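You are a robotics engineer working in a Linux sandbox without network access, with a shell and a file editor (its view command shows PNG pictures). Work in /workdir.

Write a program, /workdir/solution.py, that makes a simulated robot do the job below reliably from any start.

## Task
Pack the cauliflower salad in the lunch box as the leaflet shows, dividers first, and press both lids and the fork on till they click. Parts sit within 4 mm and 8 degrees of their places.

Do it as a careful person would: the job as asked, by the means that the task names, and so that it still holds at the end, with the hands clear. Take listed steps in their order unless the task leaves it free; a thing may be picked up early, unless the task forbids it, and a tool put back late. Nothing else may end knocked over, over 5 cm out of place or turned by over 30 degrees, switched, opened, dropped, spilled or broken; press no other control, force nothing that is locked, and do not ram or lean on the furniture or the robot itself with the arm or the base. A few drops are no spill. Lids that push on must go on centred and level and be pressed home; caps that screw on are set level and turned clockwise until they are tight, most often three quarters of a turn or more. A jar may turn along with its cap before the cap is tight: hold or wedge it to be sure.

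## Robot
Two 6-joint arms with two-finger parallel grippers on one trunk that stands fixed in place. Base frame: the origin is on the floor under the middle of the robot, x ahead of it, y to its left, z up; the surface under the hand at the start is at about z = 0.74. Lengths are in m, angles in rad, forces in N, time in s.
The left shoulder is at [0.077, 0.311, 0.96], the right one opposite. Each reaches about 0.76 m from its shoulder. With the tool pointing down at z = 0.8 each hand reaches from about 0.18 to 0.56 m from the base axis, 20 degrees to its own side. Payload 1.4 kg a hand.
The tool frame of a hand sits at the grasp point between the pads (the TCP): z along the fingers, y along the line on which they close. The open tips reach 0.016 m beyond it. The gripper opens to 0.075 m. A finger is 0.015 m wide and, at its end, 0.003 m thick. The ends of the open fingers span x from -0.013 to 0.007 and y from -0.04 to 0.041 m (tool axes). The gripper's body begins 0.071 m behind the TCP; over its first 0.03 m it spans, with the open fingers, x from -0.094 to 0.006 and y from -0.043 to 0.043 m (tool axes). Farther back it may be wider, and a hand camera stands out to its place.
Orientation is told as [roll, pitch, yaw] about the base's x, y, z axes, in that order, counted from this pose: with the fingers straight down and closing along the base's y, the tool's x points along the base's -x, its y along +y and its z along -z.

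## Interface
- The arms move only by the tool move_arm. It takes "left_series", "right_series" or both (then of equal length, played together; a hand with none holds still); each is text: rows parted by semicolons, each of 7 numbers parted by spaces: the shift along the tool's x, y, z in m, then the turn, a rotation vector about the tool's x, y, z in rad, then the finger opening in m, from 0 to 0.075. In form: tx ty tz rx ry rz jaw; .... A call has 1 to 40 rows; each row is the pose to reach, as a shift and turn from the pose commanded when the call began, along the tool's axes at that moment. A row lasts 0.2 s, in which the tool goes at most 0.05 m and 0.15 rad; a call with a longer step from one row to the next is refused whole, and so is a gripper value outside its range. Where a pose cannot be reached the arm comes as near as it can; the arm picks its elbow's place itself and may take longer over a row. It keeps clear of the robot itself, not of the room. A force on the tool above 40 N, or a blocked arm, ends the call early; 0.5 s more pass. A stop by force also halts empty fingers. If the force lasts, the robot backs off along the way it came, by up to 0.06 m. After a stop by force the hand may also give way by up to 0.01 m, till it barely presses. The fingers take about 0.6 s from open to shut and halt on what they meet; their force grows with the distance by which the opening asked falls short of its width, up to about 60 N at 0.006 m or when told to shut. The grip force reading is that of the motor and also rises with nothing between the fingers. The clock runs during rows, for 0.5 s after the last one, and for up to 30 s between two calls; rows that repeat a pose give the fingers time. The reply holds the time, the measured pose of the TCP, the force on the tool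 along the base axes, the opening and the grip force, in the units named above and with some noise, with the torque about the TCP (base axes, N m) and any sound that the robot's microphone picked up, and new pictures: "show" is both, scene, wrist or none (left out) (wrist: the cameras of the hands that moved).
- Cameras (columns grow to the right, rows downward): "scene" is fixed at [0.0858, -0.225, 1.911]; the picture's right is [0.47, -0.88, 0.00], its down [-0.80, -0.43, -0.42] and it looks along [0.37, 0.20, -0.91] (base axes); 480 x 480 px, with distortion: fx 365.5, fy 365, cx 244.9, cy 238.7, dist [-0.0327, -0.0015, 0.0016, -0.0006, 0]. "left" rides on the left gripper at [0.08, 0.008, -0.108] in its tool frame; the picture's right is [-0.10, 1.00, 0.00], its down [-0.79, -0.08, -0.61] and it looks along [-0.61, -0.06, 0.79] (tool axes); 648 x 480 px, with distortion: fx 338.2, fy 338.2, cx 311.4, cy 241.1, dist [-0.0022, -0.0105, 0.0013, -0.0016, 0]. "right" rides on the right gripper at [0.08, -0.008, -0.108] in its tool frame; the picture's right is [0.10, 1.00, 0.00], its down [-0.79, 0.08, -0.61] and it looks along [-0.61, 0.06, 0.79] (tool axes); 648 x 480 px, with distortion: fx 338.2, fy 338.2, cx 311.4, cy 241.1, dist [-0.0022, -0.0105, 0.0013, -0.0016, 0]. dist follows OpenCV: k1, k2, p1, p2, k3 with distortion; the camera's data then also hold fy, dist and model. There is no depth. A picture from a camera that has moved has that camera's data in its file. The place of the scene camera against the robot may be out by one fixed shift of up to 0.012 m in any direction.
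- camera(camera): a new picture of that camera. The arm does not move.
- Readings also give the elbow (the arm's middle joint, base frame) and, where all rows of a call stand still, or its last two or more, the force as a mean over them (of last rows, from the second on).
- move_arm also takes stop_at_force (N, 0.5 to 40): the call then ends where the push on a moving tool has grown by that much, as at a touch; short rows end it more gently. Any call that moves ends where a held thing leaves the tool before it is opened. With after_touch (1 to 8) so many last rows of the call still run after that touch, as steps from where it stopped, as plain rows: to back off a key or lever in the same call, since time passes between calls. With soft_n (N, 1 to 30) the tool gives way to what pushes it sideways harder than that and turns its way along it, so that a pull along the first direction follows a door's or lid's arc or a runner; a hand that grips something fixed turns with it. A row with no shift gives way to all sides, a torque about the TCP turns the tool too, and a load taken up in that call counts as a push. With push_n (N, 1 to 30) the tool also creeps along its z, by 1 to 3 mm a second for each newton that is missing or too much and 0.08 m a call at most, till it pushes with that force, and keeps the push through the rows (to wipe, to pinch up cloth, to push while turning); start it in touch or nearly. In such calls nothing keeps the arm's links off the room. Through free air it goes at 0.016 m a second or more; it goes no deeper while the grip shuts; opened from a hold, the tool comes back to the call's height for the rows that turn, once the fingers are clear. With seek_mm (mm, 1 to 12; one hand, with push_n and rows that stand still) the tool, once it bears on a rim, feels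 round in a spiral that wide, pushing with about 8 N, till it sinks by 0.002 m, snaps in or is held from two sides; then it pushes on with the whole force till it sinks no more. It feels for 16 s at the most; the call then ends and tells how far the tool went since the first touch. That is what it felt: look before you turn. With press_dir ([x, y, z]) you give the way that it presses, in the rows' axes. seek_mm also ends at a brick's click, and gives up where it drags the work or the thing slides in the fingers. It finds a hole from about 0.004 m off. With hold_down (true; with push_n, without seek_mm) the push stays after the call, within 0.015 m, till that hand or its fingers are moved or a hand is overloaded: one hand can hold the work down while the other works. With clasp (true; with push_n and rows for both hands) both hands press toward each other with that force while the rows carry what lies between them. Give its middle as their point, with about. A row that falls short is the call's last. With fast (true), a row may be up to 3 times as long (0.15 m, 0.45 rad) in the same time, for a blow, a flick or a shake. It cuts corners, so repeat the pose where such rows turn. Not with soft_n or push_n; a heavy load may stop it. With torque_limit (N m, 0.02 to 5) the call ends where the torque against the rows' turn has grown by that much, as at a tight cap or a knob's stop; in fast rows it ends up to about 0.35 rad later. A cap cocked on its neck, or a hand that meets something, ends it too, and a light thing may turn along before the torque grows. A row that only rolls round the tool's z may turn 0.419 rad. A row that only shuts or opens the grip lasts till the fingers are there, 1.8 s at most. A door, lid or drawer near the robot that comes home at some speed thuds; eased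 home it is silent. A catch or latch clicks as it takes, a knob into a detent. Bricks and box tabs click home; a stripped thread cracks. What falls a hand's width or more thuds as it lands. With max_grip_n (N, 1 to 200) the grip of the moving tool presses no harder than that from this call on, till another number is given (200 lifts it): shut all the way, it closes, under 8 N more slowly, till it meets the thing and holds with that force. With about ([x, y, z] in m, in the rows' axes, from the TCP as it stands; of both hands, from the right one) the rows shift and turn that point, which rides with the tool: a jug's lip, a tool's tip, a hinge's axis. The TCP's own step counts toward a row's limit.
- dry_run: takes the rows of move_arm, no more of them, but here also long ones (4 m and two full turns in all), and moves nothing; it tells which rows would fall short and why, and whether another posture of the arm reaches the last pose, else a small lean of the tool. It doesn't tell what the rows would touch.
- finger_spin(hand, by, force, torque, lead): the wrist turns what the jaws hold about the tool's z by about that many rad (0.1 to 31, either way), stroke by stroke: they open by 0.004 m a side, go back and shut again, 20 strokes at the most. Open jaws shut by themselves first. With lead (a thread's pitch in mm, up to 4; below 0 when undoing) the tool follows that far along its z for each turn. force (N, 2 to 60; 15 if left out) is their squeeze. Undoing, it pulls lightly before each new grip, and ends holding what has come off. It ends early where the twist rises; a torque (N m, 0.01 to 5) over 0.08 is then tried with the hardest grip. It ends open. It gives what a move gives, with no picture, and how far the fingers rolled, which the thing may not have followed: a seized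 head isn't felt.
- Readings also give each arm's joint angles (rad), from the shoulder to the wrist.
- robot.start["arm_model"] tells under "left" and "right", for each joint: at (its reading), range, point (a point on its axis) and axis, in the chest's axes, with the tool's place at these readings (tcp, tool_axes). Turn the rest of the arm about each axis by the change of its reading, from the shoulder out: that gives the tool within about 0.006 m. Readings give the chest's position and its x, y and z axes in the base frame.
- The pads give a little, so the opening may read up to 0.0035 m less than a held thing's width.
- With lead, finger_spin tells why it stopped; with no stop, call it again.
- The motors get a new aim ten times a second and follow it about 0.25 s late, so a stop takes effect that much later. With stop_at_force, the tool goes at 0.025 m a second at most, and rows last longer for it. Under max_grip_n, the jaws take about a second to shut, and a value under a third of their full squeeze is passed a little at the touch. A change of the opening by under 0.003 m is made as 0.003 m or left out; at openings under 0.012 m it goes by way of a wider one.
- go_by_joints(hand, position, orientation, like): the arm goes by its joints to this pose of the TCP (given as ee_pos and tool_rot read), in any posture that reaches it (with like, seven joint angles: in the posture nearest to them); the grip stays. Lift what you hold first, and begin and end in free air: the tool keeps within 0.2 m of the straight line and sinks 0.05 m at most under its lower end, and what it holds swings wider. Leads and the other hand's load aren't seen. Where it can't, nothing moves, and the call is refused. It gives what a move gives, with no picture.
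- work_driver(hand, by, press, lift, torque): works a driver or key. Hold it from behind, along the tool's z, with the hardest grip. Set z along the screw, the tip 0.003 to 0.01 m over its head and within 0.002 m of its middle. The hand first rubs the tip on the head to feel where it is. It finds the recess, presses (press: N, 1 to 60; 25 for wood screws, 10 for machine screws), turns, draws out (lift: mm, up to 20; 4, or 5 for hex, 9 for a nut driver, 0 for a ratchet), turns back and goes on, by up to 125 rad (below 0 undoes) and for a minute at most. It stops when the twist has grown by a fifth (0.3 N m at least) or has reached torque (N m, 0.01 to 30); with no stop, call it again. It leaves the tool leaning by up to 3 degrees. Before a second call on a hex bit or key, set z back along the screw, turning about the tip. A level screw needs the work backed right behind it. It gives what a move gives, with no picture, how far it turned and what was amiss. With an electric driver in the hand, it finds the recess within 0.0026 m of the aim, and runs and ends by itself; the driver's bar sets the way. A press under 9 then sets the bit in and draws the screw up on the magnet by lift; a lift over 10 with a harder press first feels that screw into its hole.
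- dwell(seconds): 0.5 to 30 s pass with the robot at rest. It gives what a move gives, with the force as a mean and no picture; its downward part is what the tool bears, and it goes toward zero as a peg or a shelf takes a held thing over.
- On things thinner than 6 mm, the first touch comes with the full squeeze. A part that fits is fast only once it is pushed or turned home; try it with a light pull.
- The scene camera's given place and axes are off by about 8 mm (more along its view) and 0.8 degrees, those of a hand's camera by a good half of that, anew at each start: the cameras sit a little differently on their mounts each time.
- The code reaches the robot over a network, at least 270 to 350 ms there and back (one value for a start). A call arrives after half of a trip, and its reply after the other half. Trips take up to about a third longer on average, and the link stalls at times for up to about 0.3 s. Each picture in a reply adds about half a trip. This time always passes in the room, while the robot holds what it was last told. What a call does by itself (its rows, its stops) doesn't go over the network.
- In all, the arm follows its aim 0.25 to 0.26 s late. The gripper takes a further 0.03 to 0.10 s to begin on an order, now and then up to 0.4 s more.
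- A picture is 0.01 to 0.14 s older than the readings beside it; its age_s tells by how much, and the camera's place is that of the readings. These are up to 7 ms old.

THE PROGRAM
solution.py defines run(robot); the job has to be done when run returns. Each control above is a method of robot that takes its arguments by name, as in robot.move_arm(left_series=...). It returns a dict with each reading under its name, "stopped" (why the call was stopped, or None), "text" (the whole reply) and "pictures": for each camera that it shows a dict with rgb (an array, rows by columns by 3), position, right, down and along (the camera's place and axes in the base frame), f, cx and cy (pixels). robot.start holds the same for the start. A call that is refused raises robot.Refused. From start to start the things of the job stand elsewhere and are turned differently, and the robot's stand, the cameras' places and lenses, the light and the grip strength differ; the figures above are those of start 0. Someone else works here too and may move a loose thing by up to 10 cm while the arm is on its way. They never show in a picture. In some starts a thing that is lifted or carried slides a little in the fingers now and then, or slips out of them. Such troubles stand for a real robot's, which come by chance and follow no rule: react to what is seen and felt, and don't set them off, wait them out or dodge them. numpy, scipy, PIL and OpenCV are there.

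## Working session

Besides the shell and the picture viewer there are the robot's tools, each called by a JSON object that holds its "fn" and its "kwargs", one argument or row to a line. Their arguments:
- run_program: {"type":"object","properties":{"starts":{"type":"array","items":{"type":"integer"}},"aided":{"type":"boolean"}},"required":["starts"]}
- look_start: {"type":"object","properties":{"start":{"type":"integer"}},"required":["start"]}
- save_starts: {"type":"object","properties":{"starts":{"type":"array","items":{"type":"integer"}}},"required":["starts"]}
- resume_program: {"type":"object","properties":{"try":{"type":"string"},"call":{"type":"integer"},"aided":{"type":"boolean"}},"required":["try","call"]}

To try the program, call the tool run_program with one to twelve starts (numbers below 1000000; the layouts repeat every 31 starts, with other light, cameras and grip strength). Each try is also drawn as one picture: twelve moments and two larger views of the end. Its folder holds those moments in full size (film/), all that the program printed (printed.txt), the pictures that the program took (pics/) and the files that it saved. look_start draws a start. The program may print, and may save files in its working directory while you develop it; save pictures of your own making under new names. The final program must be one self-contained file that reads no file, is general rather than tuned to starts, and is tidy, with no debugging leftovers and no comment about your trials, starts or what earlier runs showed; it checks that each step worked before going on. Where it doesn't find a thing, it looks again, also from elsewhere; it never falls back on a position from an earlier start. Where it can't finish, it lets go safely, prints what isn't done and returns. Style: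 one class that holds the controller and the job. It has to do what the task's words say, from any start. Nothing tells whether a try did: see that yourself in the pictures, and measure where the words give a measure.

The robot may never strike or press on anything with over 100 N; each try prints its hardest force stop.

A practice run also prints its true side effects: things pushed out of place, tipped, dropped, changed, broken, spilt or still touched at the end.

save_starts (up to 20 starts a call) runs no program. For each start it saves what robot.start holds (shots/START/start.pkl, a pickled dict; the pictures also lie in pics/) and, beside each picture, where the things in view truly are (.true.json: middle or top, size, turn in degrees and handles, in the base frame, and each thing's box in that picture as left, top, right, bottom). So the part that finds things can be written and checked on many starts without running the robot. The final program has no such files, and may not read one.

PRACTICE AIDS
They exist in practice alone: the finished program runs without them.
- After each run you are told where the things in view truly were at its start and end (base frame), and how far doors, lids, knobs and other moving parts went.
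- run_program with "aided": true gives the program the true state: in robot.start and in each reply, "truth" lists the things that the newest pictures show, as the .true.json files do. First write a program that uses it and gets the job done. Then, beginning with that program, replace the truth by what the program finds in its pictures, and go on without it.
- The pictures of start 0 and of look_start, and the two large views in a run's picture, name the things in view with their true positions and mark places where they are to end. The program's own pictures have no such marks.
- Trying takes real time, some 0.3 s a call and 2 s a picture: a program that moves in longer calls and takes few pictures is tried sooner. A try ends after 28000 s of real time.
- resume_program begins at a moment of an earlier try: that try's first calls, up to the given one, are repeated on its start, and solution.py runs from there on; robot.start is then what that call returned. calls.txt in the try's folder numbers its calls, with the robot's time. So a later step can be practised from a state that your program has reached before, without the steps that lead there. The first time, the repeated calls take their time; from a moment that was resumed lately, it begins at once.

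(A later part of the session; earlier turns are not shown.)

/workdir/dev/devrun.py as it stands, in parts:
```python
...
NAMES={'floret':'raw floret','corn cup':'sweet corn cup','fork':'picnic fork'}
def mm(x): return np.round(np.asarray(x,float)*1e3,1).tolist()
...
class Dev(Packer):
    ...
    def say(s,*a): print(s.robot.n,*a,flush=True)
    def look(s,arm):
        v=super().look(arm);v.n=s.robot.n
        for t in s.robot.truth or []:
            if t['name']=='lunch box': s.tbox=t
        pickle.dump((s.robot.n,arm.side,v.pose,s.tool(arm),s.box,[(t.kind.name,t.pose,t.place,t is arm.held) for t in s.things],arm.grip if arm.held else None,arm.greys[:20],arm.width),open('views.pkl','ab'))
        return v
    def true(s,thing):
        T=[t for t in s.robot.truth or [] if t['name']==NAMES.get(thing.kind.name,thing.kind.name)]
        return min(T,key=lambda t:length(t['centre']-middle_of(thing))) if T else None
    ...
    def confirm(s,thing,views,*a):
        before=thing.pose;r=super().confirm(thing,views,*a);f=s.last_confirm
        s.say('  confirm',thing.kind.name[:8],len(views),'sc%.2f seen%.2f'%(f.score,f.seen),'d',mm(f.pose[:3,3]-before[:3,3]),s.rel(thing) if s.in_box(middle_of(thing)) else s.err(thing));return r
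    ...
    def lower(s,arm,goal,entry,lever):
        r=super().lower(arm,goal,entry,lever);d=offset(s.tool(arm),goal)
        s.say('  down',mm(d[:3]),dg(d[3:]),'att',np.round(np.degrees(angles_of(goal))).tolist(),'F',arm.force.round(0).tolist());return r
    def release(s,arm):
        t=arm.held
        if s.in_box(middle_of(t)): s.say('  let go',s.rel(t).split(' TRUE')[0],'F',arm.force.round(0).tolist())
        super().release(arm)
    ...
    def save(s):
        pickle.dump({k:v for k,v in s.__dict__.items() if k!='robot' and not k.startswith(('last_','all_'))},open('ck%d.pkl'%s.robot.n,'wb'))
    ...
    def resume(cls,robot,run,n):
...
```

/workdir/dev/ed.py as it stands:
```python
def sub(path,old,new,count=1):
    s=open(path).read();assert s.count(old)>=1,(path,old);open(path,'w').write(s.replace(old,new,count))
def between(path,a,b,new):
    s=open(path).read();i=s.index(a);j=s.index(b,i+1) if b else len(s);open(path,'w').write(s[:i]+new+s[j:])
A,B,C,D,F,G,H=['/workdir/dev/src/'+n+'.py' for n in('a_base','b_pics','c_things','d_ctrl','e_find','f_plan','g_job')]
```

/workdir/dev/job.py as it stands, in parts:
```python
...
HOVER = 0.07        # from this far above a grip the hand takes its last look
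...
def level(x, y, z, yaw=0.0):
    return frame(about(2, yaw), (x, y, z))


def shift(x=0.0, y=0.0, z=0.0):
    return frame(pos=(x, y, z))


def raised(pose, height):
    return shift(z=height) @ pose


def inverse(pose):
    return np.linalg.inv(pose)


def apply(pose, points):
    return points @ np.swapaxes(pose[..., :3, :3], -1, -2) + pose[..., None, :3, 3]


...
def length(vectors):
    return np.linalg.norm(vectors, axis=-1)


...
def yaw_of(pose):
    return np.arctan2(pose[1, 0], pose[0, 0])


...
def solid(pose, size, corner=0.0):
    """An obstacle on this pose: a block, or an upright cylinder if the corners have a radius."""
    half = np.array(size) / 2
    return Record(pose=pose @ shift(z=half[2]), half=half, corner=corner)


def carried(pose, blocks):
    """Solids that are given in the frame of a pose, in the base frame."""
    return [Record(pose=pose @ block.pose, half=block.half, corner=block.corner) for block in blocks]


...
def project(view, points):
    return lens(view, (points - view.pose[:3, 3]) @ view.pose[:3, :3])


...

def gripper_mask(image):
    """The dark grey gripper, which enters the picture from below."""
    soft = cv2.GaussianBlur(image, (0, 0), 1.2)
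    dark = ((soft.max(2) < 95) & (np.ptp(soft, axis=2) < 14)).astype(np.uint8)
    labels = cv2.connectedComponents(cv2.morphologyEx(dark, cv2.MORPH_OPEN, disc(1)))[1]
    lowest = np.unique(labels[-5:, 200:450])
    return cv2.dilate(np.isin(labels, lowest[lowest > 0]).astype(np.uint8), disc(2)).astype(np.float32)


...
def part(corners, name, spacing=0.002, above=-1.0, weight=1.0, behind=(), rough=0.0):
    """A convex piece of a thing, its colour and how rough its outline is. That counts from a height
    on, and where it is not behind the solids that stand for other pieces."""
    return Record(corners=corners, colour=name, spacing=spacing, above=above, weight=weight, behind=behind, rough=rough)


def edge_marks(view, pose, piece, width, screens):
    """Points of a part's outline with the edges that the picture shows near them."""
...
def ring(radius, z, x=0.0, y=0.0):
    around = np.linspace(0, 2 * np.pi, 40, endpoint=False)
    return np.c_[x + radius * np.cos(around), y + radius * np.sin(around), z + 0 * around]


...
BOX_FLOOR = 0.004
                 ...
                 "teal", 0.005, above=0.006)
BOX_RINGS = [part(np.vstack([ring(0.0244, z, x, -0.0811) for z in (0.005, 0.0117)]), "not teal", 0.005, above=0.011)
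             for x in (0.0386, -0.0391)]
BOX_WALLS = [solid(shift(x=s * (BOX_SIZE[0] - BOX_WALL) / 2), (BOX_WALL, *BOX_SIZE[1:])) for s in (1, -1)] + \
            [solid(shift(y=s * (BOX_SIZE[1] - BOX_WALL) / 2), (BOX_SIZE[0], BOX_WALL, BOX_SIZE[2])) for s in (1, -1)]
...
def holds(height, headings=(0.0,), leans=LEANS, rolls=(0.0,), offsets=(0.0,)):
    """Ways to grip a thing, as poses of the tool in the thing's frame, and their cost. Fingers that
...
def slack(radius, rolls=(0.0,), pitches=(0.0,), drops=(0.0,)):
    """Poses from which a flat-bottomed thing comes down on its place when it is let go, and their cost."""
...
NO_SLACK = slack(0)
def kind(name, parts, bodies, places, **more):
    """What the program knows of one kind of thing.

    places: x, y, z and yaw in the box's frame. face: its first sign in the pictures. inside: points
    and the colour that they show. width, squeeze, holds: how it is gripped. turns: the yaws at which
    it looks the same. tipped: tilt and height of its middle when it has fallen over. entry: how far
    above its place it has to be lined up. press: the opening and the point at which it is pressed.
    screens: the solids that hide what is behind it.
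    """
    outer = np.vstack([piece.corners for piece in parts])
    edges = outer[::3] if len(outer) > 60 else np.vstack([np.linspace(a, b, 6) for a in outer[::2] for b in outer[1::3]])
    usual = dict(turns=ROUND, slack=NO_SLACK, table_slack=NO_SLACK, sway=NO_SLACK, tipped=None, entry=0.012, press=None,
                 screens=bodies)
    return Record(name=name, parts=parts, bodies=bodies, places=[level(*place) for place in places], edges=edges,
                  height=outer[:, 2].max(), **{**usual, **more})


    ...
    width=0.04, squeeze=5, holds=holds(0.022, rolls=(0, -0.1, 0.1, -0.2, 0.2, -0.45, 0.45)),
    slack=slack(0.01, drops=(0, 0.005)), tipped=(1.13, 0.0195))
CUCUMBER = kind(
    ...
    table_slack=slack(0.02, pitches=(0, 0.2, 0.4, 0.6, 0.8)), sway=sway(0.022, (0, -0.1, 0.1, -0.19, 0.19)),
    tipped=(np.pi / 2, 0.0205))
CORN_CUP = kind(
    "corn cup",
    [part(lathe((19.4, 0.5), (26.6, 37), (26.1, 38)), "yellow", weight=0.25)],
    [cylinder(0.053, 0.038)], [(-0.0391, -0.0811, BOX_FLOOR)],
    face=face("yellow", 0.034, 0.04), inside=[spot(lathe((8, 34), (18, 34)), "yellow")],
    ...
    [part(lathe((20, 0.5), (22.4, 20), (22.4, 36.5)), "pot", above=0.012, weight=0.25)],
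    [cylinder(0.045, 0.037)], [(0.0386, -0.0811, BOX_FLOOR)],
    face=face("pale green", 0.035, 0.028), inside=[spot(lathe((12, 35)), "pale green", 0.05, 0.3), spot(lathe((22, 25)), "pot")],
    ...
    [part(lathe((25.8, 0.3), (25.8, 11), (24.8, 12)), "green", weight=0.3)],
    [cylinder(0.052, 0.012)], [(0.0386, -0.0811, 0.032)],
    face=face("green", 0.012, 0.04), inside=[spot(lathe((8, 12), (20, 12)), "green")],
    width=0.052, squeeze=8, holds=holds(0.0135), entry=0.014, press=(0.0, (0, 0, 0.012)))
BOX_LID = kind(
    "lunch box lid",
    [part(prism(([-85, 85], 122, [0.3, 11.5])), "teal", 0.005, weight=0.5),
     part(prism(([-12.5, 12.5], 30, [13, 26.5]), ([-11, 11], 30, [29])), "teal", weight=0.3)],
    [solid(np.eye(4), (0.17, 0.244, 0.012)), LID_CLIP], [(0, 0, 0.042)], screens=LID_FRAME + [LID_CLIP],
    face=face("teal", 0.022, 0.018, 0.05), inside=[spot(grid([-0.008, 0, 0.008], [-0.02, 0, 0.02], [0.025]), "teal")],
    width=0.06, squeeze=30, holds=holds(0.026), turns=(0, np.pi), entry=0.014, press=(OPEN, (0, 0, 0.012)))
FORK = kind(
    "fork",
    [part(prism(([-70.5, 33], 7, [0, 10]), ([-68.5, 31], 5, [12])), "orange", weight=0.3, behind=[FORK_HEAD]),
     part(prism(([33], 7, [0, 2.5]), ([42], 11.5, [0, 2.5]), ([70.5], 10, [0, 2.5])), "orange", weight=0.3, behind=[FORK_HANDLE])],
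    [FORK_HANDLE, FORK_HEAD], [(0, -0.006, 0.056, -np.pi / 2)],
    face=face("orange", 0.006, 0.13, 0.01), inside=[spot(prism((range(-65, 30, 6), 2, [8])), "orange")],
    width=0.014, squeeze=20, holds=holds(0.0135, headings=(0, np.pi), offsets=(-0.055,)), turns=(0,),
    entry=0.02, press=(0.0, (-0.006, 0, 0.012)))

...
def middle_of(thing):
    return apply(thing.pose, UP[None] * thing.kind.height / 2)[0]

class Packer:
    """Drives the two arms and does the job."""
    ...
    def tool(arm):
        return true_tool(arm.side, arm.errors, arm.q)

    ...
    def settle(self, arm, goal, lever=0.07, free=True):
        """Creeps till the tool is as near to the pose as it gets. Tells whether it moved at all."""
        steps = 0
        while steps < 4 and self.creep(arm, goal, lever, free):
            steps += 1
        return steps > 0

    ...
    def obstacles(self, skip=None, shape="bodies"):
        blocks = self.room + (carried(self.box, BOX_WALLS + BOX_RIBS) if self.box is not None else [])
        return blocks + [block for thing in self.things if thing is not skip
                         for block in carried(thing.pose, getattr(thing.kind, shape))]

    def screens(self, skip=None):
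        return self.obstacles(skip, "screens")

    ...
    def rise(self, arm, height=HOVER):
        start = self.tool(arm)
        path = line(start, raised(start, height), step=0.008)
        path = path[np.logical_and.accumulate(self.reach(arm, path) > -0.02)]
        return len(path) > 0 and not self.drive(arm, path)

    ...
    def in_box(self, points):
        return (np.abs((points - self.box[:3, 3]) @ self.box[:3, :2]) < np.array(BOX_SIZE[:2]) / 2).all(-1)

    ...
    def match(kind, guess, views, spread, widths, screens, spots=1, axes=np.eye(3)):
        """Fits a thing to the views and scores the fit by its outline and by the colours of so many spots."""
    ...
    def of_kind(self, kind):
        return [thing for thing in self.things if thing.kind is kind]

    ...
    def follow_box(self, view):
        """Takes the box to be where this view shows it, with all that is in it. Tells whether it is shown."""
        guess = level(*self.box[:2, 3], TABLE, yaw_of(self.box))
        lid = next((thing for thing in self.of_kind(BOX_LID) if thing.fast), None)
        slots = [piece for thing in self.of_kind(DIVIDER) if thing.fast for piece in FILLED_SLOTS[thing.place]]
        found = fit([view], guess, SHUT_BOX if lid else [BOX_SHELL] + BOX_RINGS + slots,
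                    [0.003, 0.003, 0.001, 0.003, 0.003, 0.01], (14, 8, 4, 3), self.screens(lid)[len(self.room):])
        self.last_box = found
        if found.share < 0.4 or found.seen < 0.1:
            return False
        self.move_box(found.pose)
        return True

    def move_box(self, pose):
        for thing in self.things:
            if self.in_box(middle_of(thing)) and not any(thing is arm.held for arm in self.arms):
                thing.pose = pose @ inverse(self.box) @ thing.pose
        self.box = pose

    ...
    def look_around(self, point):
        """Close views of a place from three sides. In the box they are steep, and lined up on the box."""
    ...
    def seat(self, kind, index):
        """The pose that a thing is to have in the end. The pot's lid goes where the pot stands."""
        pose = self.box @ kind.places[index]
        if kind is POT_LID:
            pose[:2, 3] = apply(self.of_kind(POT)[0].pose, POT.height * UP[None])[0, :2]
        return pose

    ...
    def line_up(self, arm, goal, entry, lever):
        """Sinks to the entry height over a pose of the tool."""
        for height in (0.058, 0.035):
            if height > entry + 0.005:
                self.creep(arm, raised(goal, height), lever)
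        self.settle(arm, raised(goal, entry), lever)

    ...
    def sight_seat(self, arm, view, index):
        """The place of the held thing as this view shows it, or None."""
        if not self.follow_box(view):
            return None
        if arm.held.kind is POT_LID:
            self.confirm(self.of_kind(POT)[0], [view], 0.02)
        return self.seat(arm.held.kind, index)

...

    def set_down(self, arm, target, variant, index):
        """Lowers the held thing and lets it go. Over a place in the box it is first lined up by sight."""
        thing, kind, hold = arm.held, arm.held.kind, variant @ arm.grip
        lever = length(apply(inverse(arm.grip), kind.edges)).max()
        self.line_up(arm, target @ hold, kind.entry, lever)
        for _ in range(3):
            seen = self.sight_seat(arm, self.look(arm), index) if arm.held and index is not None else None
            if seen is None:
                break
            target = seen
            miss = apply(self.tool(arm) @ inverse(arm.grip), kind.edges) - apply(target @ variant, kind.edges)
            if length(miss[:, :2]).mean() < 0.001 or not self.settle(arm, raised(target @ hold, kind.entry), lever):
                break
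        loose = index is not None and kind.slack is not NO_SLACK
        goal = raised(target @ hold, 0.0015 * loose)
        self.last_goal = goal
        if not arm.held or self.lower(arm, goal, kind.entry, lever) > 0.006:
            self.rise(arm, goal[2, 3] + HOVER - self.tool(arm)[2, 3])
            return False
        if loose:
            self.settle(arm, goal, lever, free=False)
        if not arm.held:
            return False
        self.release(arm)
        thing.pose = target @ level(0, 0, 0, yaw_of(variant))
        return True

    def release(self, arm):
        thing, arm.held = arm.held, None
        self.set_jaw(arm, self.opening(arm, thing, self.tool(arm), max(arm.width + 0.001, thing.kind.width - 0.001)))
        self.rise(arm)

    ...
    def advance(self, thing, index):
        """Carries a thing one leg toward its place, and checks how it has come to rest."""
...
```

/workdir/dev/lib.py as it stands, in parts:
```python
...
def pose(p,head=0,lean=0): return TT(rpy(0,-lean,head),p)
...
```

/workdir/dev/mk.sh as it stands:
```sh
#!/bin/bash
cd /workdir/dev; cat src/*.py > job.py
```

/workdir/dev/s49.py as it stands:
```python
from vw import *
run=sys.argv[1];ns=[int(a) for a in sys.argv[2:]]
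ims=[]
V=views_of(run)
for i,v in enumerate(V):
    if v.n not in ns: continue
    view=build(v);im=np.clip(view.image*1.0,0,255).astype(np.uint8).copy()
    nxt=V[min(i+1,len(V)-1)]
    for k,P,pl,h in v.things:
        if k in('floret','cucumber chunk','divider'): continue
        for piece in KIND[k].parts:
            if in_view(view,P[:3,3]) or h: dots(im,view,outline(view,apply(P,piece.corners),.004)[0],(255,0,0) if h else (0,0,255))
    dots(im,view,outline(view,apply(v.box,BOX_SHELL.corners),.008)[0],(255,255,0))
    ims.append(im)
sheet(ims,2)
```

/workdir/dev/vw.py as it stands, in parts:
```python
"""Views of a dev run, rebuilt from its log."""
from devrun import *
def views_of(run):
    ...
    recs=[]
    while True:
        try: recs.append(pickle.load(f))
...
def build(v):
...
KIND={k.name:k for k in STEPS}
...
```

View /workdir/dev/a.png

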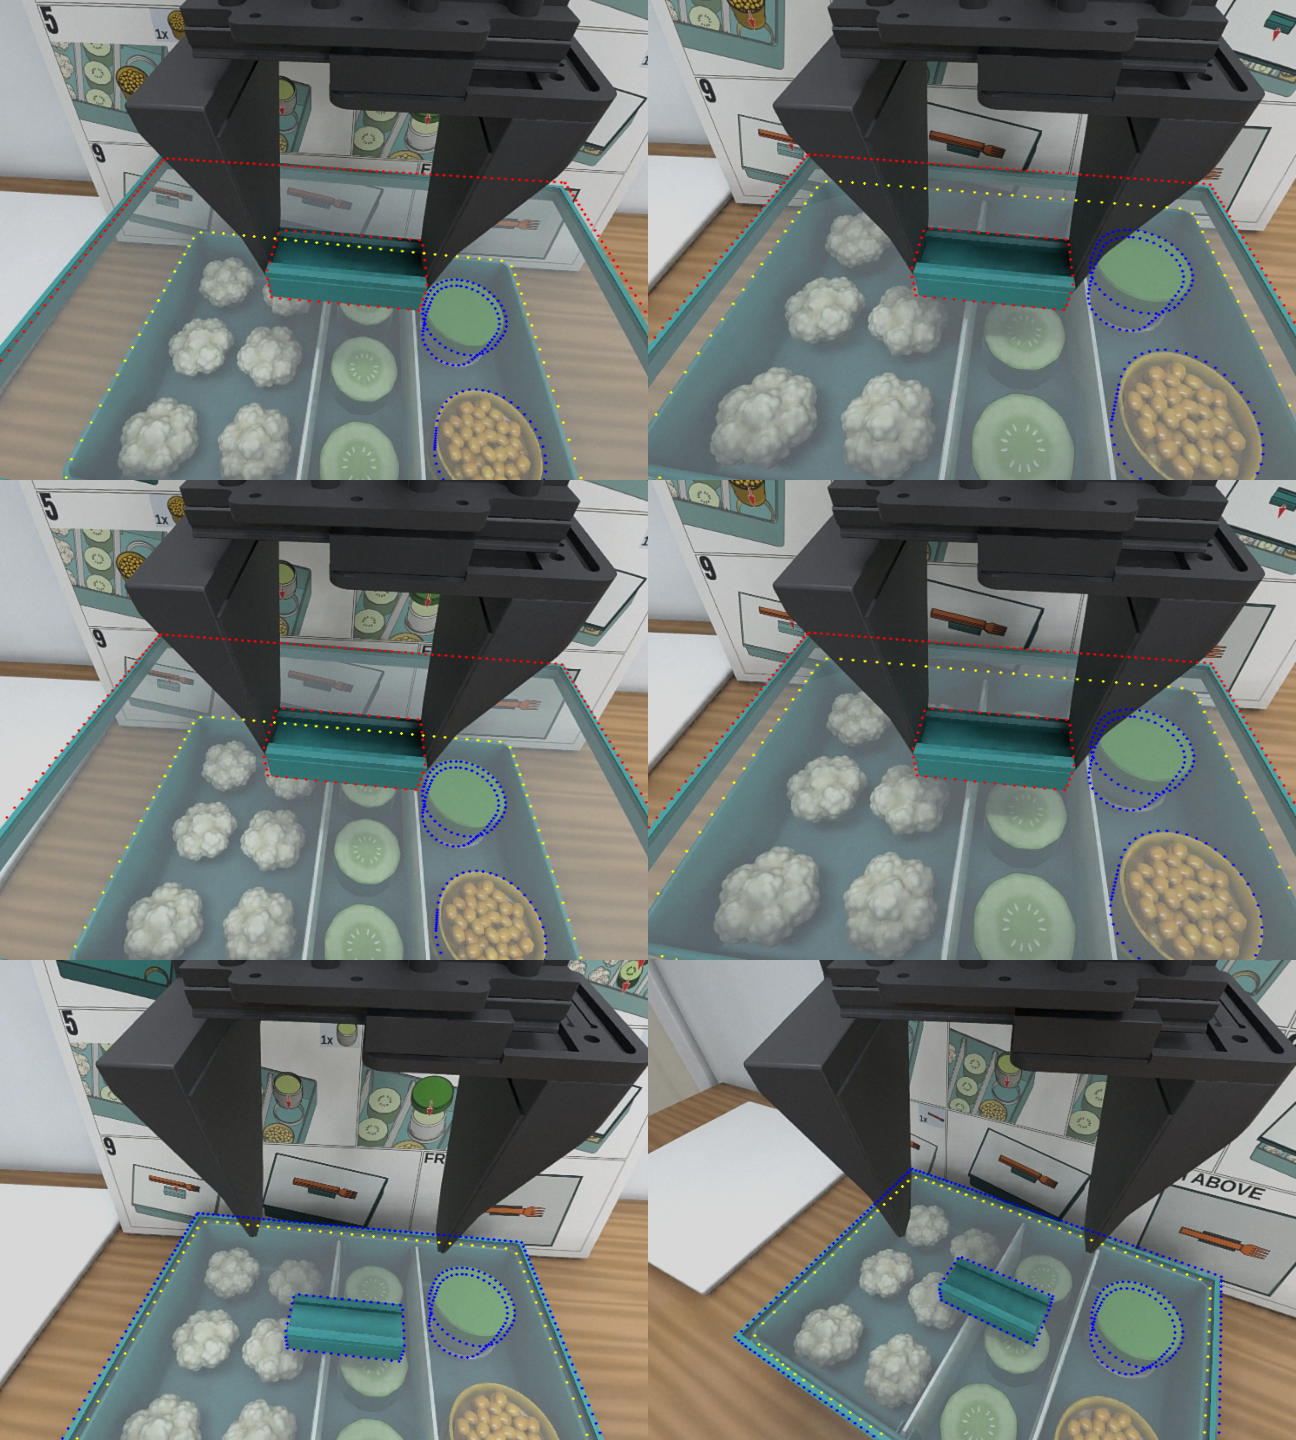

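{"fn": "resume_program", "kwargs": {
  "try": "021_start40",
  "call": 729,
  "aided": true
}}

```text
start 40: the program ran to its end; ended at 1923 s after 54 calls; force stops 0; side effects: none; picture: runs/022_start40/film.png
truly, at the start (base frame, m): lunch box middle [0.444, -0.075, 0.765], turned -92.0 degrees; divider middle [0.322, -0.309, 0.767], turned -87.0 degrees; divider middle [0.366, -0.307, 0.767], turned -87.0 degrees; raw floret middle [0.282, 0.125, 0.757], turned 12.0 degrees; raw floret middle [0.495, 0.426, 0.757], turned -126.0 degrees; raw floret middle [0.601, 0.427, 0.757], turned 18.0 degrees; raw floret middle [0.453, 0.175, 0.765], turned 165.0 degrees; raw floret middle [0.3, 0.354, 0.757], turned 115.0 degrees; raw floret middle [0.573, 0.268, 0.765], turned -30.0 degrees; cucumber chunk middle [0.539, 0.179, 0.76], turned -47.0 degrees; cucumber chunk middle [0.607, 0.177, 0.76], turned -102.0 degrees; cucumber chunk middle [0.491, 0.097, 0.752], turned 21.0 degrees; sweet corn cup middle [0.294, -0.032, 0.759], turned -121.0 degrees; dressing pot middle [0.353, 0.096, 0.758], turned -63.0 degrees; dressing pot lid middle [0.31, 0.217, 0.746], turned 87.0 degrees; lunch box lid middle [0.498, -0.461, 0.754], turned -89.0 degrees
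truly, at the end (base frame, m): lunch box middle [0.443, -0.075, 0.765], turned -93.0 degrees; divider middle [0.441, -0.121, 0.766], turned 177.0 degrees; divider middle [0.444, -0.065, 0.766], turned 177.0 degrees; raw floret middle [0.501, 0.011, 0.761], turned -125.0 degrees; raw floret middle [0.395, -0.035, 0.761], turned -161.0 degrees; raw floret middle [0.446, -0.033, 0.761], turned -75.0 degrees; raw floret middle [0.449, 0.013, 0.761], turned 41.0 degrees; raw floret middle [0.394, 0.018, 0.761], turned -38.0 degrees; raw floret middle [0.495, -0.039, 0.761], turned -18.0 degrees; cucumber chunk middle [0.389, -0.09, 0.756], turned -96.0 degrees; cucumber chunk middle [0.442, -0.093, 0.756], turned -40.0 degrees; cucumber chunk middle [0.492, -0.095, 0.756], turned -130.0 degrees; sweet corn cup middle [0.4, -0.154, 0.763], turned -36.0 degrees; dressing pot middle [0.478, -0.158, 0.762], turned 23.0 degrees; dressing pot lid middle [0.478, -0.158, 0.778], turned -52.0 degrees; lunch box lid middle [0.443, -0.075, 0.797], turned -93.0 degrees
729 PICK fork [ 0.272 -0.247] right cost1.3 direct
731   confirm fork 1 sc1.00 seen0.45 d [-0.7, -0.4, 0.5] 
740   down [-0.1, -1.6, -1.8] [-1.1, 0.5, 0.2] att [91.0, 7.0, -0.0] F [-0.0, -1.0, 3.0]
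744   grip sc0.80 seen0.52 w 13.3 d [0.2, -0.2, -0.9] [-0.0, 0.2, -0.1] e[0.8, 0.9, -0.6] t1/1
744   box sh1.00 seen0.38 d [0.4, 0.4, -1.1] -0.1 z -1.6 e [0.7, 0.5]
751   box sh0.89 seen0.50 d [-0.6, -0.1, -0.1] -0.0 z -1.7 e [0.1, 0.3]
753   down [-1.6, -0.0, 10.9] [-0.2, -0.2, 0.1] att [87.0, 7.0, 0.0] F [-4.0, -3.0, 6.0]
754   PUT FAILED
756   grip sc0.82 seen0.52 w 13.3 d [0.2, -0.0, -0.6] [-0.0, 0.4, -0.1] e[1.0, 0.7, -1.0] t0/0
756   box sh0.99 seen0.39 d [-0.6, -0.5, -0.1] 0.0 z -1.8 e [0.5, -0.1]
762   box sh0.86 seen0.50 d [-0.4, -0.8, -0.1] 0.0 z -1.9 e [0.1, -0.9]
764   down [-0.7, 0.6, 11.5] [-0.0, -0.4, 0.1] att [87.0, 7.0, 0.0] F [-5.0, -3.0, 7.0]
765   PUT FAILED
767   grip sc0.91 seen0.53 w 13.3 d [0.5, 0.0, -1.1] [-0.0, 0.3, -0.0] e[-0.3, -2.3, 0.5] t0/1
774   down [-0.4, 0.1, 0.3] [-0.1, -0.1, -0.1] att [90.0, 7.0, -0.0] F [-2.0, -2.0, 4.0]
776 truth {'name': 'picnic fork', 'centre': [0.279, 0.001, 0.746], 'size': [0.141, 0.023, 0.012], 'yaw': -91.0, 'tilt': 0, 'foot_top_z': [0.74, 0.752]}
783 truth None
```

```bash
cd /workdir && cat > dev/s51.py <<'EOF'
from vw import *
RUNS=('019_start40','020_start40','021_start40')
SOCK=[solid(shift(x,-.0811),(.0488,.0488,.0117),.0244) for x in(.0386,-.0391)]
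ims=[]
for run in RUNS:
  for v in views_of(run):
    tr=v.reply.get('truth') or [];tb=[t for t in tr if t['name']=='lunch box']
    tcp=apply(inverse(v.box),v.tool[None,:3,3])[0]
    if not tb or (np.abs(tcp[:2])>(.12,.16)).any() or v.n>704: continue
    view=build(v);TB=level(*tb[0]['centre'][:2],TABLE,yaw_of(v.box))
    things=[Record(kind=KIND[k],pose=P,held=h) for k,P,pl,h in v.things]
    scr=lambda skip=None,extra=[]:carried(v.box,BOX_WALLS+BOX_RIBS+extra)+[b for t in things if t is not skip for b in carried(t.pose,t.kind.screens)]
    parts=[BOX_SHELL]+BOX_RINGS+FILLED_SLOTS[0]+FILLED_SLOTS[1]
    views=[view]
    if any(t.held and t.kind is BOX_LID for t in things):
        for k in (1.5,2):
            w=build(v);w.image=np.clip(k*(w.image-125)+125,0,255);views.append(w)
    for view in views:
        f=fit([view],level(*v.box[:2,3],TABLE,yaw_of(v.box)),parts,[.003,.003,.001,.003,.003,.01],(14,8,4,3),scr())
        o='%d sh%.2f se%.2f e%s'%(v.n,f.share,f.seen,mm(f.pose[:3,3]-TB[:3,3]))
        for nm,ps in(('shell',[BOX_SHELL]),('rings',BOX_RINGS),('div',[FILLED_SLOTS[0][0],FILLED_SLOTS[1][0]]),('ribs',FILLED_SLOTS[0][1:]+FILLED_SLOTS[1][1:])):
            M=[edge_marks(view,f.pose,p,3,scr()) for p in ps];vis=sum(m.visible for m in M)
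            good=sum(m.merit[np.abs(((project(view,apply(f.pose,m.own))-m.edges)*m.normals).sum(-1))<1.25].sum() for m in M if len(m.own))
            o+=' %s %d/%d'%(nm,good,vis)
        print(o)
    for t in things:
        if t.kind in(CORN_CUP,POT,POT_LID) and not t.held and abs(t.pose[1,3]+.157)<.01:
            tt=[x for x in tr if x['name']==NAMES.get(t.kind.name,t.kind.name)]
            if not tt or (t.kind is POT and v.n>645): continue
            o='     '+t.kind.name
            for extra in([],SOCK):
                g=Packer.match(t.kind,f.pose@inverse(v.box)@t.pose,[view],[.006,.006,.0015,.003,.003,.001],(20,12,6,4),scr(t,extra))
                d=apply(inverse(f.pose)@g.pose,UP[None]*t.kind.height/2)[0]-apply(inverse(TB),np.array([tt[0]['centre']]))[0]
                o+=' | %s sc%.2f se%.2f'%(mm(d),g.score,g.seen)
            print(o)
EOF
OMP_NUM_THREADS=1 python dev/s51.py
```

```text
413 sh0.00 se0.00 e[-0.3, 0.8, 0.0] shell 7/16 rings 0/0 div 0/0 ribs 0/0
426 sh0.80 se0.13 e[-1.3, -2.3, 0.2] shell 0/0 rings 10/12 div 41/49 ribs 1/8
433 sh0.68 se0.19 e[-0.9, -0.4, 0.3] shell 26/29 rings 0/0 div 30/46 ribs 11/33
438 sh0.58 se0.19 e[-0.8, -0.5, 0.2] shell 16/29 rings 0/0 div 33/41 ribs 9/31
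443 sh0.82 se0.32 e[0.4, -2.2, 1.0] shell 62/73 rings 26/28 div 49/60 ribs 3/14
456 sh0.72 se0.23 e[-1.5, -1.7, -0.1] shell 55/56 rings 11/12 div 16/39 ribs 10/21
463 sh0.68 se0.08 e[-1.4, -1.4, -0.8] shell 15/17 rings 0/0 div 1/5 ribs 4/17
471 sh0.72 se0.42 e[-0.9, -0.6, 1.3] shell 69/79 rings 17/18 div 51/79 ribs 24/51
506 sh0.62 se0.34 e[-1.1, -1.4, 0.9] shell 35/37 rings 8/10 div 41/72 ribs 25/61
512 sh0.36 se0.11 e[-0.8, -2.1, -0.5] shell 5/13 rings 0/0 div 2/9 ribs 11/37
520 sh0.73 se0.42 e[-0.1, -1.5, 1.5] shell 75/80 rings 21/24 div 50/81 ribs 15/41
523 sh0.71 se0.26 e[0.6, -0.1, -1.2] shell 31/32 rings 29/30 div 33/50 ribs 10/32
525 sh0.77 se0.61 e[-1.2, -0.7, -0.0] shell 96/98 rings 31/32 div 83/116 ribs 35/75
527 sh0.62 se0.48 e[0.7, -3.4, -0.4] shell 32/43 rings 24/25 div 66/130 ribs 38/69
542 sh0.80 se0.31 e[-0.4, -2.4, 0.7] shell 72/82 rings 22/23 div 27/52 ribs 21/38
549 sh0.53 se0.12 e[-0.6, -2.1, -0.5] shell 0/0 rings 16/16 div 0/10 ribs 16/35
553 sh0.63 se0.26 e[-0.5, -2.0, 0.3] shell 33/39 rings 16/17 div 22/41 ribs 15/42
557 sh0.71 se0.30 e[-0.7, -1.0, -0.8] shell 25/26 rings 17/17 div 35/45 ribs 24/48
     corn cup | [0.5, -3.0, 0.2] sc0.36 se1.00 | [0.3, -2.9, 0.2] sc0.32 se0.85
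559 sh0.74 se0.42 e[0.6, -2.0, -1.0] shell 58/73 rings 18/18 div 65/93 ribs 16/32
     corn cup | [0.2, -0.0, 1.2] sc0.61 se1.00 | [0.3, -0.0, 1.2] sc0.75 se0.80
561 sh0.77 se0.29 e[-1.2, -1.3, 0.2] shell 59/73 rings 13/16 div 43/56 ribs 19/42
     corn cup | [-1.6, -1.9, 0.5] sc0.51 se1.00 | [-0.2, -0.1, 1.1] sc0.52 se0.89
563 sh0.64 se0.33 e[0.9, -3.6, -0.1] shell 47/58 rings 13/15 div 41/62 ribs 6/35
     corn cup | [-0.7, -2.9, 0.4] sc0.40 se0.82 | [0.1, -1.7, 0.3] sc0.46 se0.76
578 sh0.92 se0.19 e[1.1, -1.5, -0.1] shell 56/58 rings 14/14 div 19/22 ribs 0/5
     corn cup | [0.1, 0.2, 0.8] sc0.72 se0.84 | [0.1, 0.2, 0.8] sc0.80 se0.74
585 sh0.72 se0.14 e[-0.1, -1.4, -0.6] shell 9/9 rings 0/1 div 12/20 ribs 5/12
     corn cup | [0.9, -0.3, 0.9] sc0.70 se0.61 | [0.8, -0.3, 0.9] sc0.73 se0.59
589 sh0.80 se0.31 e[0.7, -0.9, -0.1] shell 82/83 rings 1/3 div 43/62 ribs 14/26
     dressing pot | [-0.0, -1.7, -0.3] sc0.47 se0.96 | [-0.0, -1.7, -0.3] sc0.47 se0.96
     corn cup | [-0.4, 0.4, 0.8] sc0.58 se0.81 | [-0.4, 0.5, 0.7] sc0.67 se0.72
591 sh0.57 se0.31 e[0.4, -1.8, -0.2] shell 48/55 rings 2/3 div 28/58 ribs 15/50
     dressing pot | [0.8, 0.5, -0.1] sc0.82 se1.00 | [0.8, 0.5, -0.1] sc0.82 se1.00
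     corn cup | [0.2, -0.1, 0.8] sc1.00 se0.58 | [0.2, -0.1, 0.8] sc1.00 se0.58
593 sh0.70 se0.40 e[-0.7, -1.6, -0.6] shell 66/78 rings 2/3 div 56/89 ribs 22/41
     dressing pot | [1.3, 0.9, 0.1] sc0.80 se1.00 | [1.3, 0.9, 0.1] sc0.80 se1.00
     corn cup | [0.8, 0.2, 1.4] sc0.98 se0.61 | [0.8, 0.2, 1.4] sc0.98 se0.61
595 sh0.76 se0.41 e[-0.7, -2.1, 0.2] shell 75/79 rings 3/4 div 48/68 ribs 36/65
     dressing pot | [1.1, 1.0, -0.2] sc0.82 se0.99 | [1.1, 1.0, -0.2] sc0.82 se0.99
     corn cup | [0.8, 0.5, 0.7] sc0.76 se0.85 | [0.8, 0.5, 0.7] sc0.79 se0.80
639 sh0.63 se0.25 e[-0.1, -2.3, -0.7] shell 52/53 rings 1/5 div 19/58 ribs 12/27
     dressing pot | [0.2, 1.1, 0.1] sc0.54 se0.61 | [0.2, 1.1, 0.1] sc0.54 se0.61
     corn cup | [1.2, -0.2, 0.8] sc0.63 se1.00 | [1.1, -0.2, 0.8] sc0.79 se0.80
644 sh0.43 se0.25 e[-0.1, -1.2, 0.1] shell 30/32 rings 1/2 div 20/55 ribs 10/48
     dressing pot | [0.6, 1.1, 0.1] sc0.00 se0.07 | [0.6, 1.1, 0.1] sc0.00 se0.07
     corn cup | [1.6, -0.3, 0.6] sc0.63 se0.96 | [1.2, -0.6, 0.2] sc0.79 se0.77
651 sh0.73 se0.44 e[0.0, -2.2, 0.4] shell 87/89 rings 0/1 div 44/77 ribs 37/67
     corn cup | [1.6, 0.2, 1.0] sc0.76 se0.65 | [1.6, 0.2, 1.0] sc0.82 se0.59
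     dressing pot lid | [1.4, 3.1, -1.7] sc0.72 se1.00 | [1.4, 3.1, -1.7] sc0.72 se1.00
671 sh0.63 se0.37 e[0.4, -1.8, -0.1] shell 33/44 rings 1/2 div 46/74 ribs 29/64
     corn cup | [0.3, -0.3, 0.9] sc1.00 se0.51 | [0.3, -0.3, 0.9] sc1.00 se0.51
     dressing pot lid | [1.2, -0.0, -1.2] sc0.75 se1.00 | [1.2, -0.0, -1.2] sc0.75 se1.00
673 sh0.77 se0.41 e[-0.5, -1.7, -0.4] shell 82/92 rings 1/2 div 57/82 ribs 25/43
     corn cup | [0.1, 0.3, 1.2] sc1.00 se0.54 | [0.1, 0.3, 1.2] sc1.00 se0.54
     dressing pot lid | [1.3, 1.2, -1.2] sc0.81 se1.00 | [1.3, 1.2, -1.2] sc0.81 se1.00
675 sh0.75 se0.44 e[0.4, -2.2, 0.4] shell 90/90 rings 0/2 div 48/78 ribs 33/60
     corn cup | [0.5, -0.2, 1.4] sc0.62 se1.00 | [0.5, -0.0, 1.2] sc0.66 se0.85
     dressing pot lid | [0.8, 2.1, -1.6] sc0.77 se1.00 | [0.8, 2.1, -1.6] sc0.77 se1.00
688 sh0.52 se0.25 e[0.5, -0.8, 0.1] shell 60/69 rings 0/2 div 7/60 ribs 0/0
688 sh0.59 se0.25 e[0.5, -0.8, 0.3] shell 68/69 rings 0/2 div 8/60 ribs 0/0
688 sh0.61 se0.25 e[0.7, -0.8, 0.3] shell 66/69 rings 1/2 div 12/60 ribs 0/0
     corn cup | [-0.3, -0.3, 0.9] sc0.22 se0.64 | [-0.3, -0.4, 0.9] sc0.25 se0.55
     dressing pot lid | [-0.7, 0.5, -0.1] sc0.18 se0.86 | [-0.7, 0.5, -0.1] sc0.18 se0.86
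695 sh0.19 se0.18 e[0.1, -0.2, -0.5] shell 9/25 rings 0/2 div 7/51 ribs 0/14
695 sh0.29 se0.18 e[0.0, -0.2, -0.4] shell 17/25 rings 1/2 div 6/51 ribs 0/14
695 sh0.21 se0.17 e[0.9, -0.9, -1.4] shell 1/1 rings 1/2 div 7/37 ribs 3/25
     corn cup | [-0.2, -0.7, 1.0] sc0.08 se0.67 | [-0.2, -0.8, 1.0] sc0.09 se0.57
     dressing pot lid | [-0.2, -0.1, 0.2] sc0.09 se0.68 | [-0.2, -0.1, 0.2] sc0.09 se0.68
699 sh0.49 se0.30 e[0.1, -0.9, 0.2] shell 61/70 rings 0/2 div 13/84 ribs 0/0
699 sh0.56 se0.30 e[0.2, -0.9, 0.4] shell 69/71 rings 0/2 div 17/84 ribs 0/0
699 sh0.59 se0.30 e[0.8, -0.9, 0.4] shell 67/70 rings 1/2 div 21/83 ribs 0/0
     corn cup | [-0.1, -0.4, 0.9] sc0.17 se0.63 | [-0.1, -0.4, 0.9] sc0.19 se0.55
     dressing pot lid | [-0.6, 1.6, -0.0] sc0.06 se1.00 | [-0.6, 1.6, -0.0] sc0.06 se1.00
703 sh0.16 se0.25 e[0.3, -1.1, -0.6] shell 7/22 rings 0/2 div 7/73 ribs 0/27
703 sh0.36 se0.29 e[0.1, -1.0, -0.3] shell 37/43 rings 1/2 div 8/74 ribs 3/26
703 sh0.42 se0.30 e[0.1, -1.0, -0.3] shell 40/46 rings 1/2 div 13/74 ribs 4/27
     corn cup | [-0.2, -0.6, 1.0] sc0.07 se0.71 | [-0.1, -0.8, 0.8] sc0.08 se0.57
     dressing pot lid | [-0.3, 1.0, 0.2] sc0.06 se0.68 | [-0.3, 1.0, 0.2] sc0.06 se0.68
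```

```bash
cd /workdir/dev && cat > e_.py <<'EOF'
from ed import *
sub(C,"[(0, 0, 0.042)]","[(0, 0, 0.041)]")
sub(C,'''BOX_RINGS = [part(np.vstack([ring(0.0244, z, x, -0.0811) for z in (0.005, 0.0117)]), "not teal", 0.005, above=0.011)
             for x in (0.0386, -0.0391)]
''','''FAR_RING, NEAR_RING = (0.0386, -0.0811), (-0.0391, -0.0811)
BOX_RINGS = [part(np.vstack([ring(0.0244, z, *middle) for z in (0.005, 0.0117)]), "not teal", 0.005, above=0.011)
             for middle in (FAR_RING, NEAR_RING)]
BOX_SOCKETS = [solid(shift(*middle), (0.0488, 0.0488, 0.0117), 0.0244) for middle in (FAR_RING, NEAR_RING)]
''')
sub(C,"[(-0.0391, -0.0811, BOX_FLOOR)]","[(*NEAR_RING, BOX_FLOOR)]")
sub(C,"[(0.0386, -0.0811, BOX_FLOOR)]","[(*FAR_RING, BOX_FLOOR)]")
sub(C,"[(0.0386, -0.0811, 0.032)]","[(*FAR_RING, 0.032)]")
sub(C,"(26.6, 37), (26.1, 38))","(26.8, 37.5), (26.3, 38.5))")
sub(C,"tipped=None, entry=0.012, press=None,\n                 screens=bodies)","tipped=None, rest=0.0, entry=0.012,\n                 press=None, screens=bodies)")
sub(C,'''it looks the same. tipped: tilt and height of its middle when it has fallen over. entry: how far
    above its place it has to be lined up. press: the opening and the point at which it is pressed.
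    screens: the solids that hide what is behind it.''','''it looks the same. slack, table_slack, sway: how it may be let go in the box or on the table, and
    taken in the box. tipped: tilt and height of its middle when it has fallen over. rest: how far
    above its place it is let go. entry: how far above that it has to be lined up. press: the opening
    and the point at which it is pressed. screens: the solids that hide what is behind it.''')
sub(C,"slack=slack(0.01, drops=(0, 0.005)), tipped","slack=slack(0.01, drops=(0, 0.005)), rest=0.0015, tipped")
sub(C,"    tipped=(np.pi / 2, 0.0205))","    rest=0.0015, tipped=(np.pi / 2, 0.0205))")
sub(C,"holds=holds(0.0135), entry=0.014,","holds=holds(0.0135), entry=0.013,")
sub(C,"turns=(0, np.pi), entry=0.014,","turns=(0, np.pi), rest=0.001, entry=0.012,")
sub(C,"[(0, -0.006, 0.056, -np.pi / 2)]","[(0, -0.006, 0.054, -np.pi / 2)]")
sub(C,"    entry=0.02, press=","    rest=0.011, entry=0.01, press=")
sub(D,'''        return self.obstacles(skip, "screens")''','''        return self.obstacles(skip, "screens") + carried(self.box, BOX_SOCKETS)''')
sub(F,'''        slots = [piece''','''        if view.arm.held and view.arm.held.kind is BOX_LID:
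            view = cleared(view)
        slots = [piece''')
sub(B,'''def gripper_mask(image):''','''def cleared(view):
    """The view with the contrast restored that the box's hazy lid takes away."""
    return Record(**{**vars(view), "image": np.clip(125 + 1.7 * (view.image - 125), 0, 255), "colours": {}})


def gripper_mask(image):''')
between(G,"    def set_down(self","    def release(self",'''    def set_down(self, arm, target, variant, index):
        """Lowers the held thing and lets it go. Over a place in the box it is first lined up by sight."""
        thing, kind = arm.held, arm.held.kind
        variant = raised(variant, 0 if index is None else kind.rest)
        lever = length(apply(inverse(arm.grip), kind.edges)).max()
        self.line_up(arm, target @ variant @ arm.grip, kind.entry, lever)
        for _ in range(3):
            seen = self.sight_seat(arm, self.look(arm), index) if arm.held and index is not None else None
            if seen is None:
                break
            target = seen
            miss = length((apply(thing.pose, kind.edges) - apply(target @ variant, kind.edges))[:, :2]).mean()
            if miss < 0.001 or not self.settle(arm, raised(target @ variant @ arm.grip, kind.entry), lever):
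                break
        goal = target @ variant @ arm.grip
        short = self.lower(arm, goal, kind.entry, lever) if arm.held else 1
        if index is not None and short < 0.011 and (short > 0.003 or kind.slack is not NO_SLACK):
            self.settle(arm, goal, lever, free=False)
            short = self.tool(arm)[2, 3] - goal[2, 3]
        if not arm.held or short > 0.005:
            self.rise(arm, goal[2, 3] + HOVER - self.tool(arm)[2, 3])
            return False
        self.release(arm)
        thing.pose = target @ level(0, 0, kind.rest * bool(kind.press and index is not None), yaw_of(variant))
        return True

''')
sub(F,'''        for thing in self.things:
            if self.in_box(middle_of(thing)) and not any''','''        for thing in self.things:
            if self.in_box(middle_of(thing)) and not any''')
EOF
python e_.py && ./mk.sh && cd .. && cat > solution.py <<'EOF'
import sys; sys.path.insert(0,'/workdir/dev')
from devrun import *
def run(robot):
    p=Dev.resume(robot,'021_start40',729);t=time.time()
    p.of_kind(BOX_LID)[0].pose=p.seat(BOX_LID,0)
    for k in (FORK,):
        th=p.of_kind(k)[0]
        for _ in range(1):
            if th.place is None and th.sure: p.advance(th,0);p.say('truth',p.true(th))
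        V=p.look_around(middle_of(th));p.confirm(th,V,.03);p.say('truth',p.true(th));p.save()
EOF
```

```text
(no output)
```

{"fn": "resume_program", "kwargs": {
  "try": "021_start40",
  "call": 729,
  "aided": true
}}

```text
start 40: the program ran to its end; ended at 1916 s after 57 calls; force stops 0; side effects: none; picture: runs/023_start40/film.png
truly, at the start (base frame, m): lunch box middle [0.444, -0.075, 0.765], turned -92.0 degrees; divider middle [0.322, -0.309, 0.767], turned -87.0 degrees; divider middle [0.366, -0.307, 0.767], turned -87.0 degrees; raw floret middle [0.282, 0.125, 0.757], turned 12.0 degrees; raw floret middle [0.495, 0.426, 0.757], turned -126.0 degrees; raw floret middle [0.601, 0.427, 0.757], turned 18.0 degrees; raw floret middle [0.453, 0.175, 0.765], turned 165.0 degrees; raw floret middle [0.3, 0.354, 0.757], turned 115.0 degrees; raw floret middle [0.573, 0.268, 0.765], turned -30.0 degrees; cucumber chunk middle [0.539, 0.179, 0.76], turned -47.0 degrees; cucumber chunk middle [0.607, 0.177, 0.76], turned -102.0 degrees; cucumber chunk middle [0.491, 0.097, 0.752], turned 21.0 degrees; sweet corn cup middle [0.294, -0.032, 0.759], turned -121.0 degrees; dressing pot middle [0.353, 0.096, 0.758], turned -63.0 degrees; dressing pot lid middle [0.31, 0.217, 0.746], turned 87.0 degrees; lunch box lid middle [0.498, -0.461, 0.754], turned -89.0 degrees
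truly, at the end (base frame, m): lunch box middle [0.444, -0.076, 0.765], turned -93.0 degrees; divider middle [0.442, -0.123, 0.766], turned 177.0 degrees; divider middle [0.444, -0.066, 0.766], turned 177.0 degrees; raw floret middle [0.502, 0.011, 0.761], turned -125.0 degrees; raw floret middle [0.396, -0.035, 0.761], turned -161.0 degrees; raw floret middle [0.447, -0.033, 0.761], turned -75.0 degrees; raw floret middle [0.45, 0.012, 0.761], turned 41.0 degrees; raw floret middle [0.395, 0.018, 0.761], turned -38.0 degrees; raw floret middle [0.496, -0.039, 0.761], turned -18.0 degrees; cucumber chunk middle [0.39, -0.091, 0.756], turned -96.0 degrees; cucumber chunk middle [0.442, -0.093, 0.756], turned -40.0 degrees; cucumber chunk middle [0.493, -0.095, 0.756], turned -130.0 degrees; sweet corn cup middle [0.401, -0.155, 0.763], turned -36.0 degrees; dressing pot lid middle [0.479, -0.16, 0.778], turned -54.0 degrees; lunch box lid middle [0.444, -0.076, 0.797], turned -93.0 degrees; picnic fork middle [0.444, -0.082, 0.812], turned -93.0 degrees
729 PICK fork [ 0.272 -0.247] right cost1.4 direct
731   confirm fork 1 sc0.99 seen0.43 d [-0.3, -0.2, 0.5] e[1.3, -1.2, -0.8] t0/0
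740   down [-0.2, -0.2, -1.7] [-0.5, 0.9, -0.1] att [91.0, 7.0, -0.0] F [-0.0, -1.0, 3.0]
744   grip sc0.85 seen0.52 w 13.3 d [0.4, -0.1, -0.8] [-0.0, 0.3, -0.1] e[0.4, 0.7, -1.1] t0/2
744   box sh0.99 seen0.38 d [0.4, 0.6, -0.3] -0.1 z -0.8 e [0.8, 0.6]
751   box sh0.92 seen0.50 d [-0.1, -0.5, 0.1] -0.0 z -0.7 e [0.6, 0.1]
756   box sh0.93 seen0.50 d [-0.9, -0.4, -0.6] -0.0 z -1.3 e [-0.2, -0.3]
761   box sh0.92 seen0.51 d [0.5, 0.4, 0.4] 0.0 z -0.9 e [0.3, 0.2]
765   down [-1.7, -1.1, 0.2] [0.0, -0.2, 0.2] att [87.0, 7.0, -0.0] F [7.0, 6.0, 7.0]
765   let go est[-1.4, -1.2, 11.1] t0 F [7.0, 6.0, 7.0]
767 PRESS fork
770   box sh0.87 seen0.65 d [-1.1, -2.3, -0.2] 0.1 z -1.0 e [-0.8, -1.1]
770   confirm fork 1 sc1.00 seen0.61 d [0.2, 2.4, 1.1] est[0.1, 2.4, 12.1] t0 TRUE[-0.8, -0.0, 13.0] t0
775   down [0.5, -0.2, 3.9] [0.2, 0.1, -0.8] att [88.0, 20.0, 0.0] F [2.0, 1.0, 4.0]
   ! 778 move_arm ['heard: snap']
780   pressed 10 True
780 truth {'name': 'picnic fork', 'centre': [0.444, -0.082, 0.812], 'size': [0.141, 0.023, 0.012], 'yaw': -93.0, 'tilt': 0, 'foot_top_z': [0.806, 0.818]}
782   box sh0.82 seen0.66 d [1.9, 0.3, 0.5] 0.0 z -0.5 e [1.1, -0.8]
784   box sh0.94 seen0.56 d [-1.2, 0.3, 0.2] 0.1 z -0.3 e [-0.1, -0.5]
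786   box sh0.90 seen0.67 d [-0.4, -0.7, -0.4] -0.1 z -0.7 e [-0.5, -1.2]
786   confirm fork 3 sc0.90 seen0.77 d [0.5, -1.1, -1.1] est[0.4, 1.4, 11.0] t1 TRUE[0.2, 0.0, 12.0] t0
786 truth {'name': 'picnic fork', 'centre': [0.444, -0.082, 0.812], 'size': [0.141, 0.023, 0.012], 'yaw': -93.0, 'tilt': 0, 'foot_top_z': [0.806, 0.818]}
```

```bash
cd /workdir && OMP_NUM_THREADS=1 python dev/s49.py 023_start40 751 770 782 786; ls dev/leaf* dev/*.png
```

```text
dev/a.png
dev/b.png
dev/leaf.py
dev/leaf2.py
dev/leaf3.py
dev/leafplane.pkl
dev/scenes0.png
dev/scenes1.png
```

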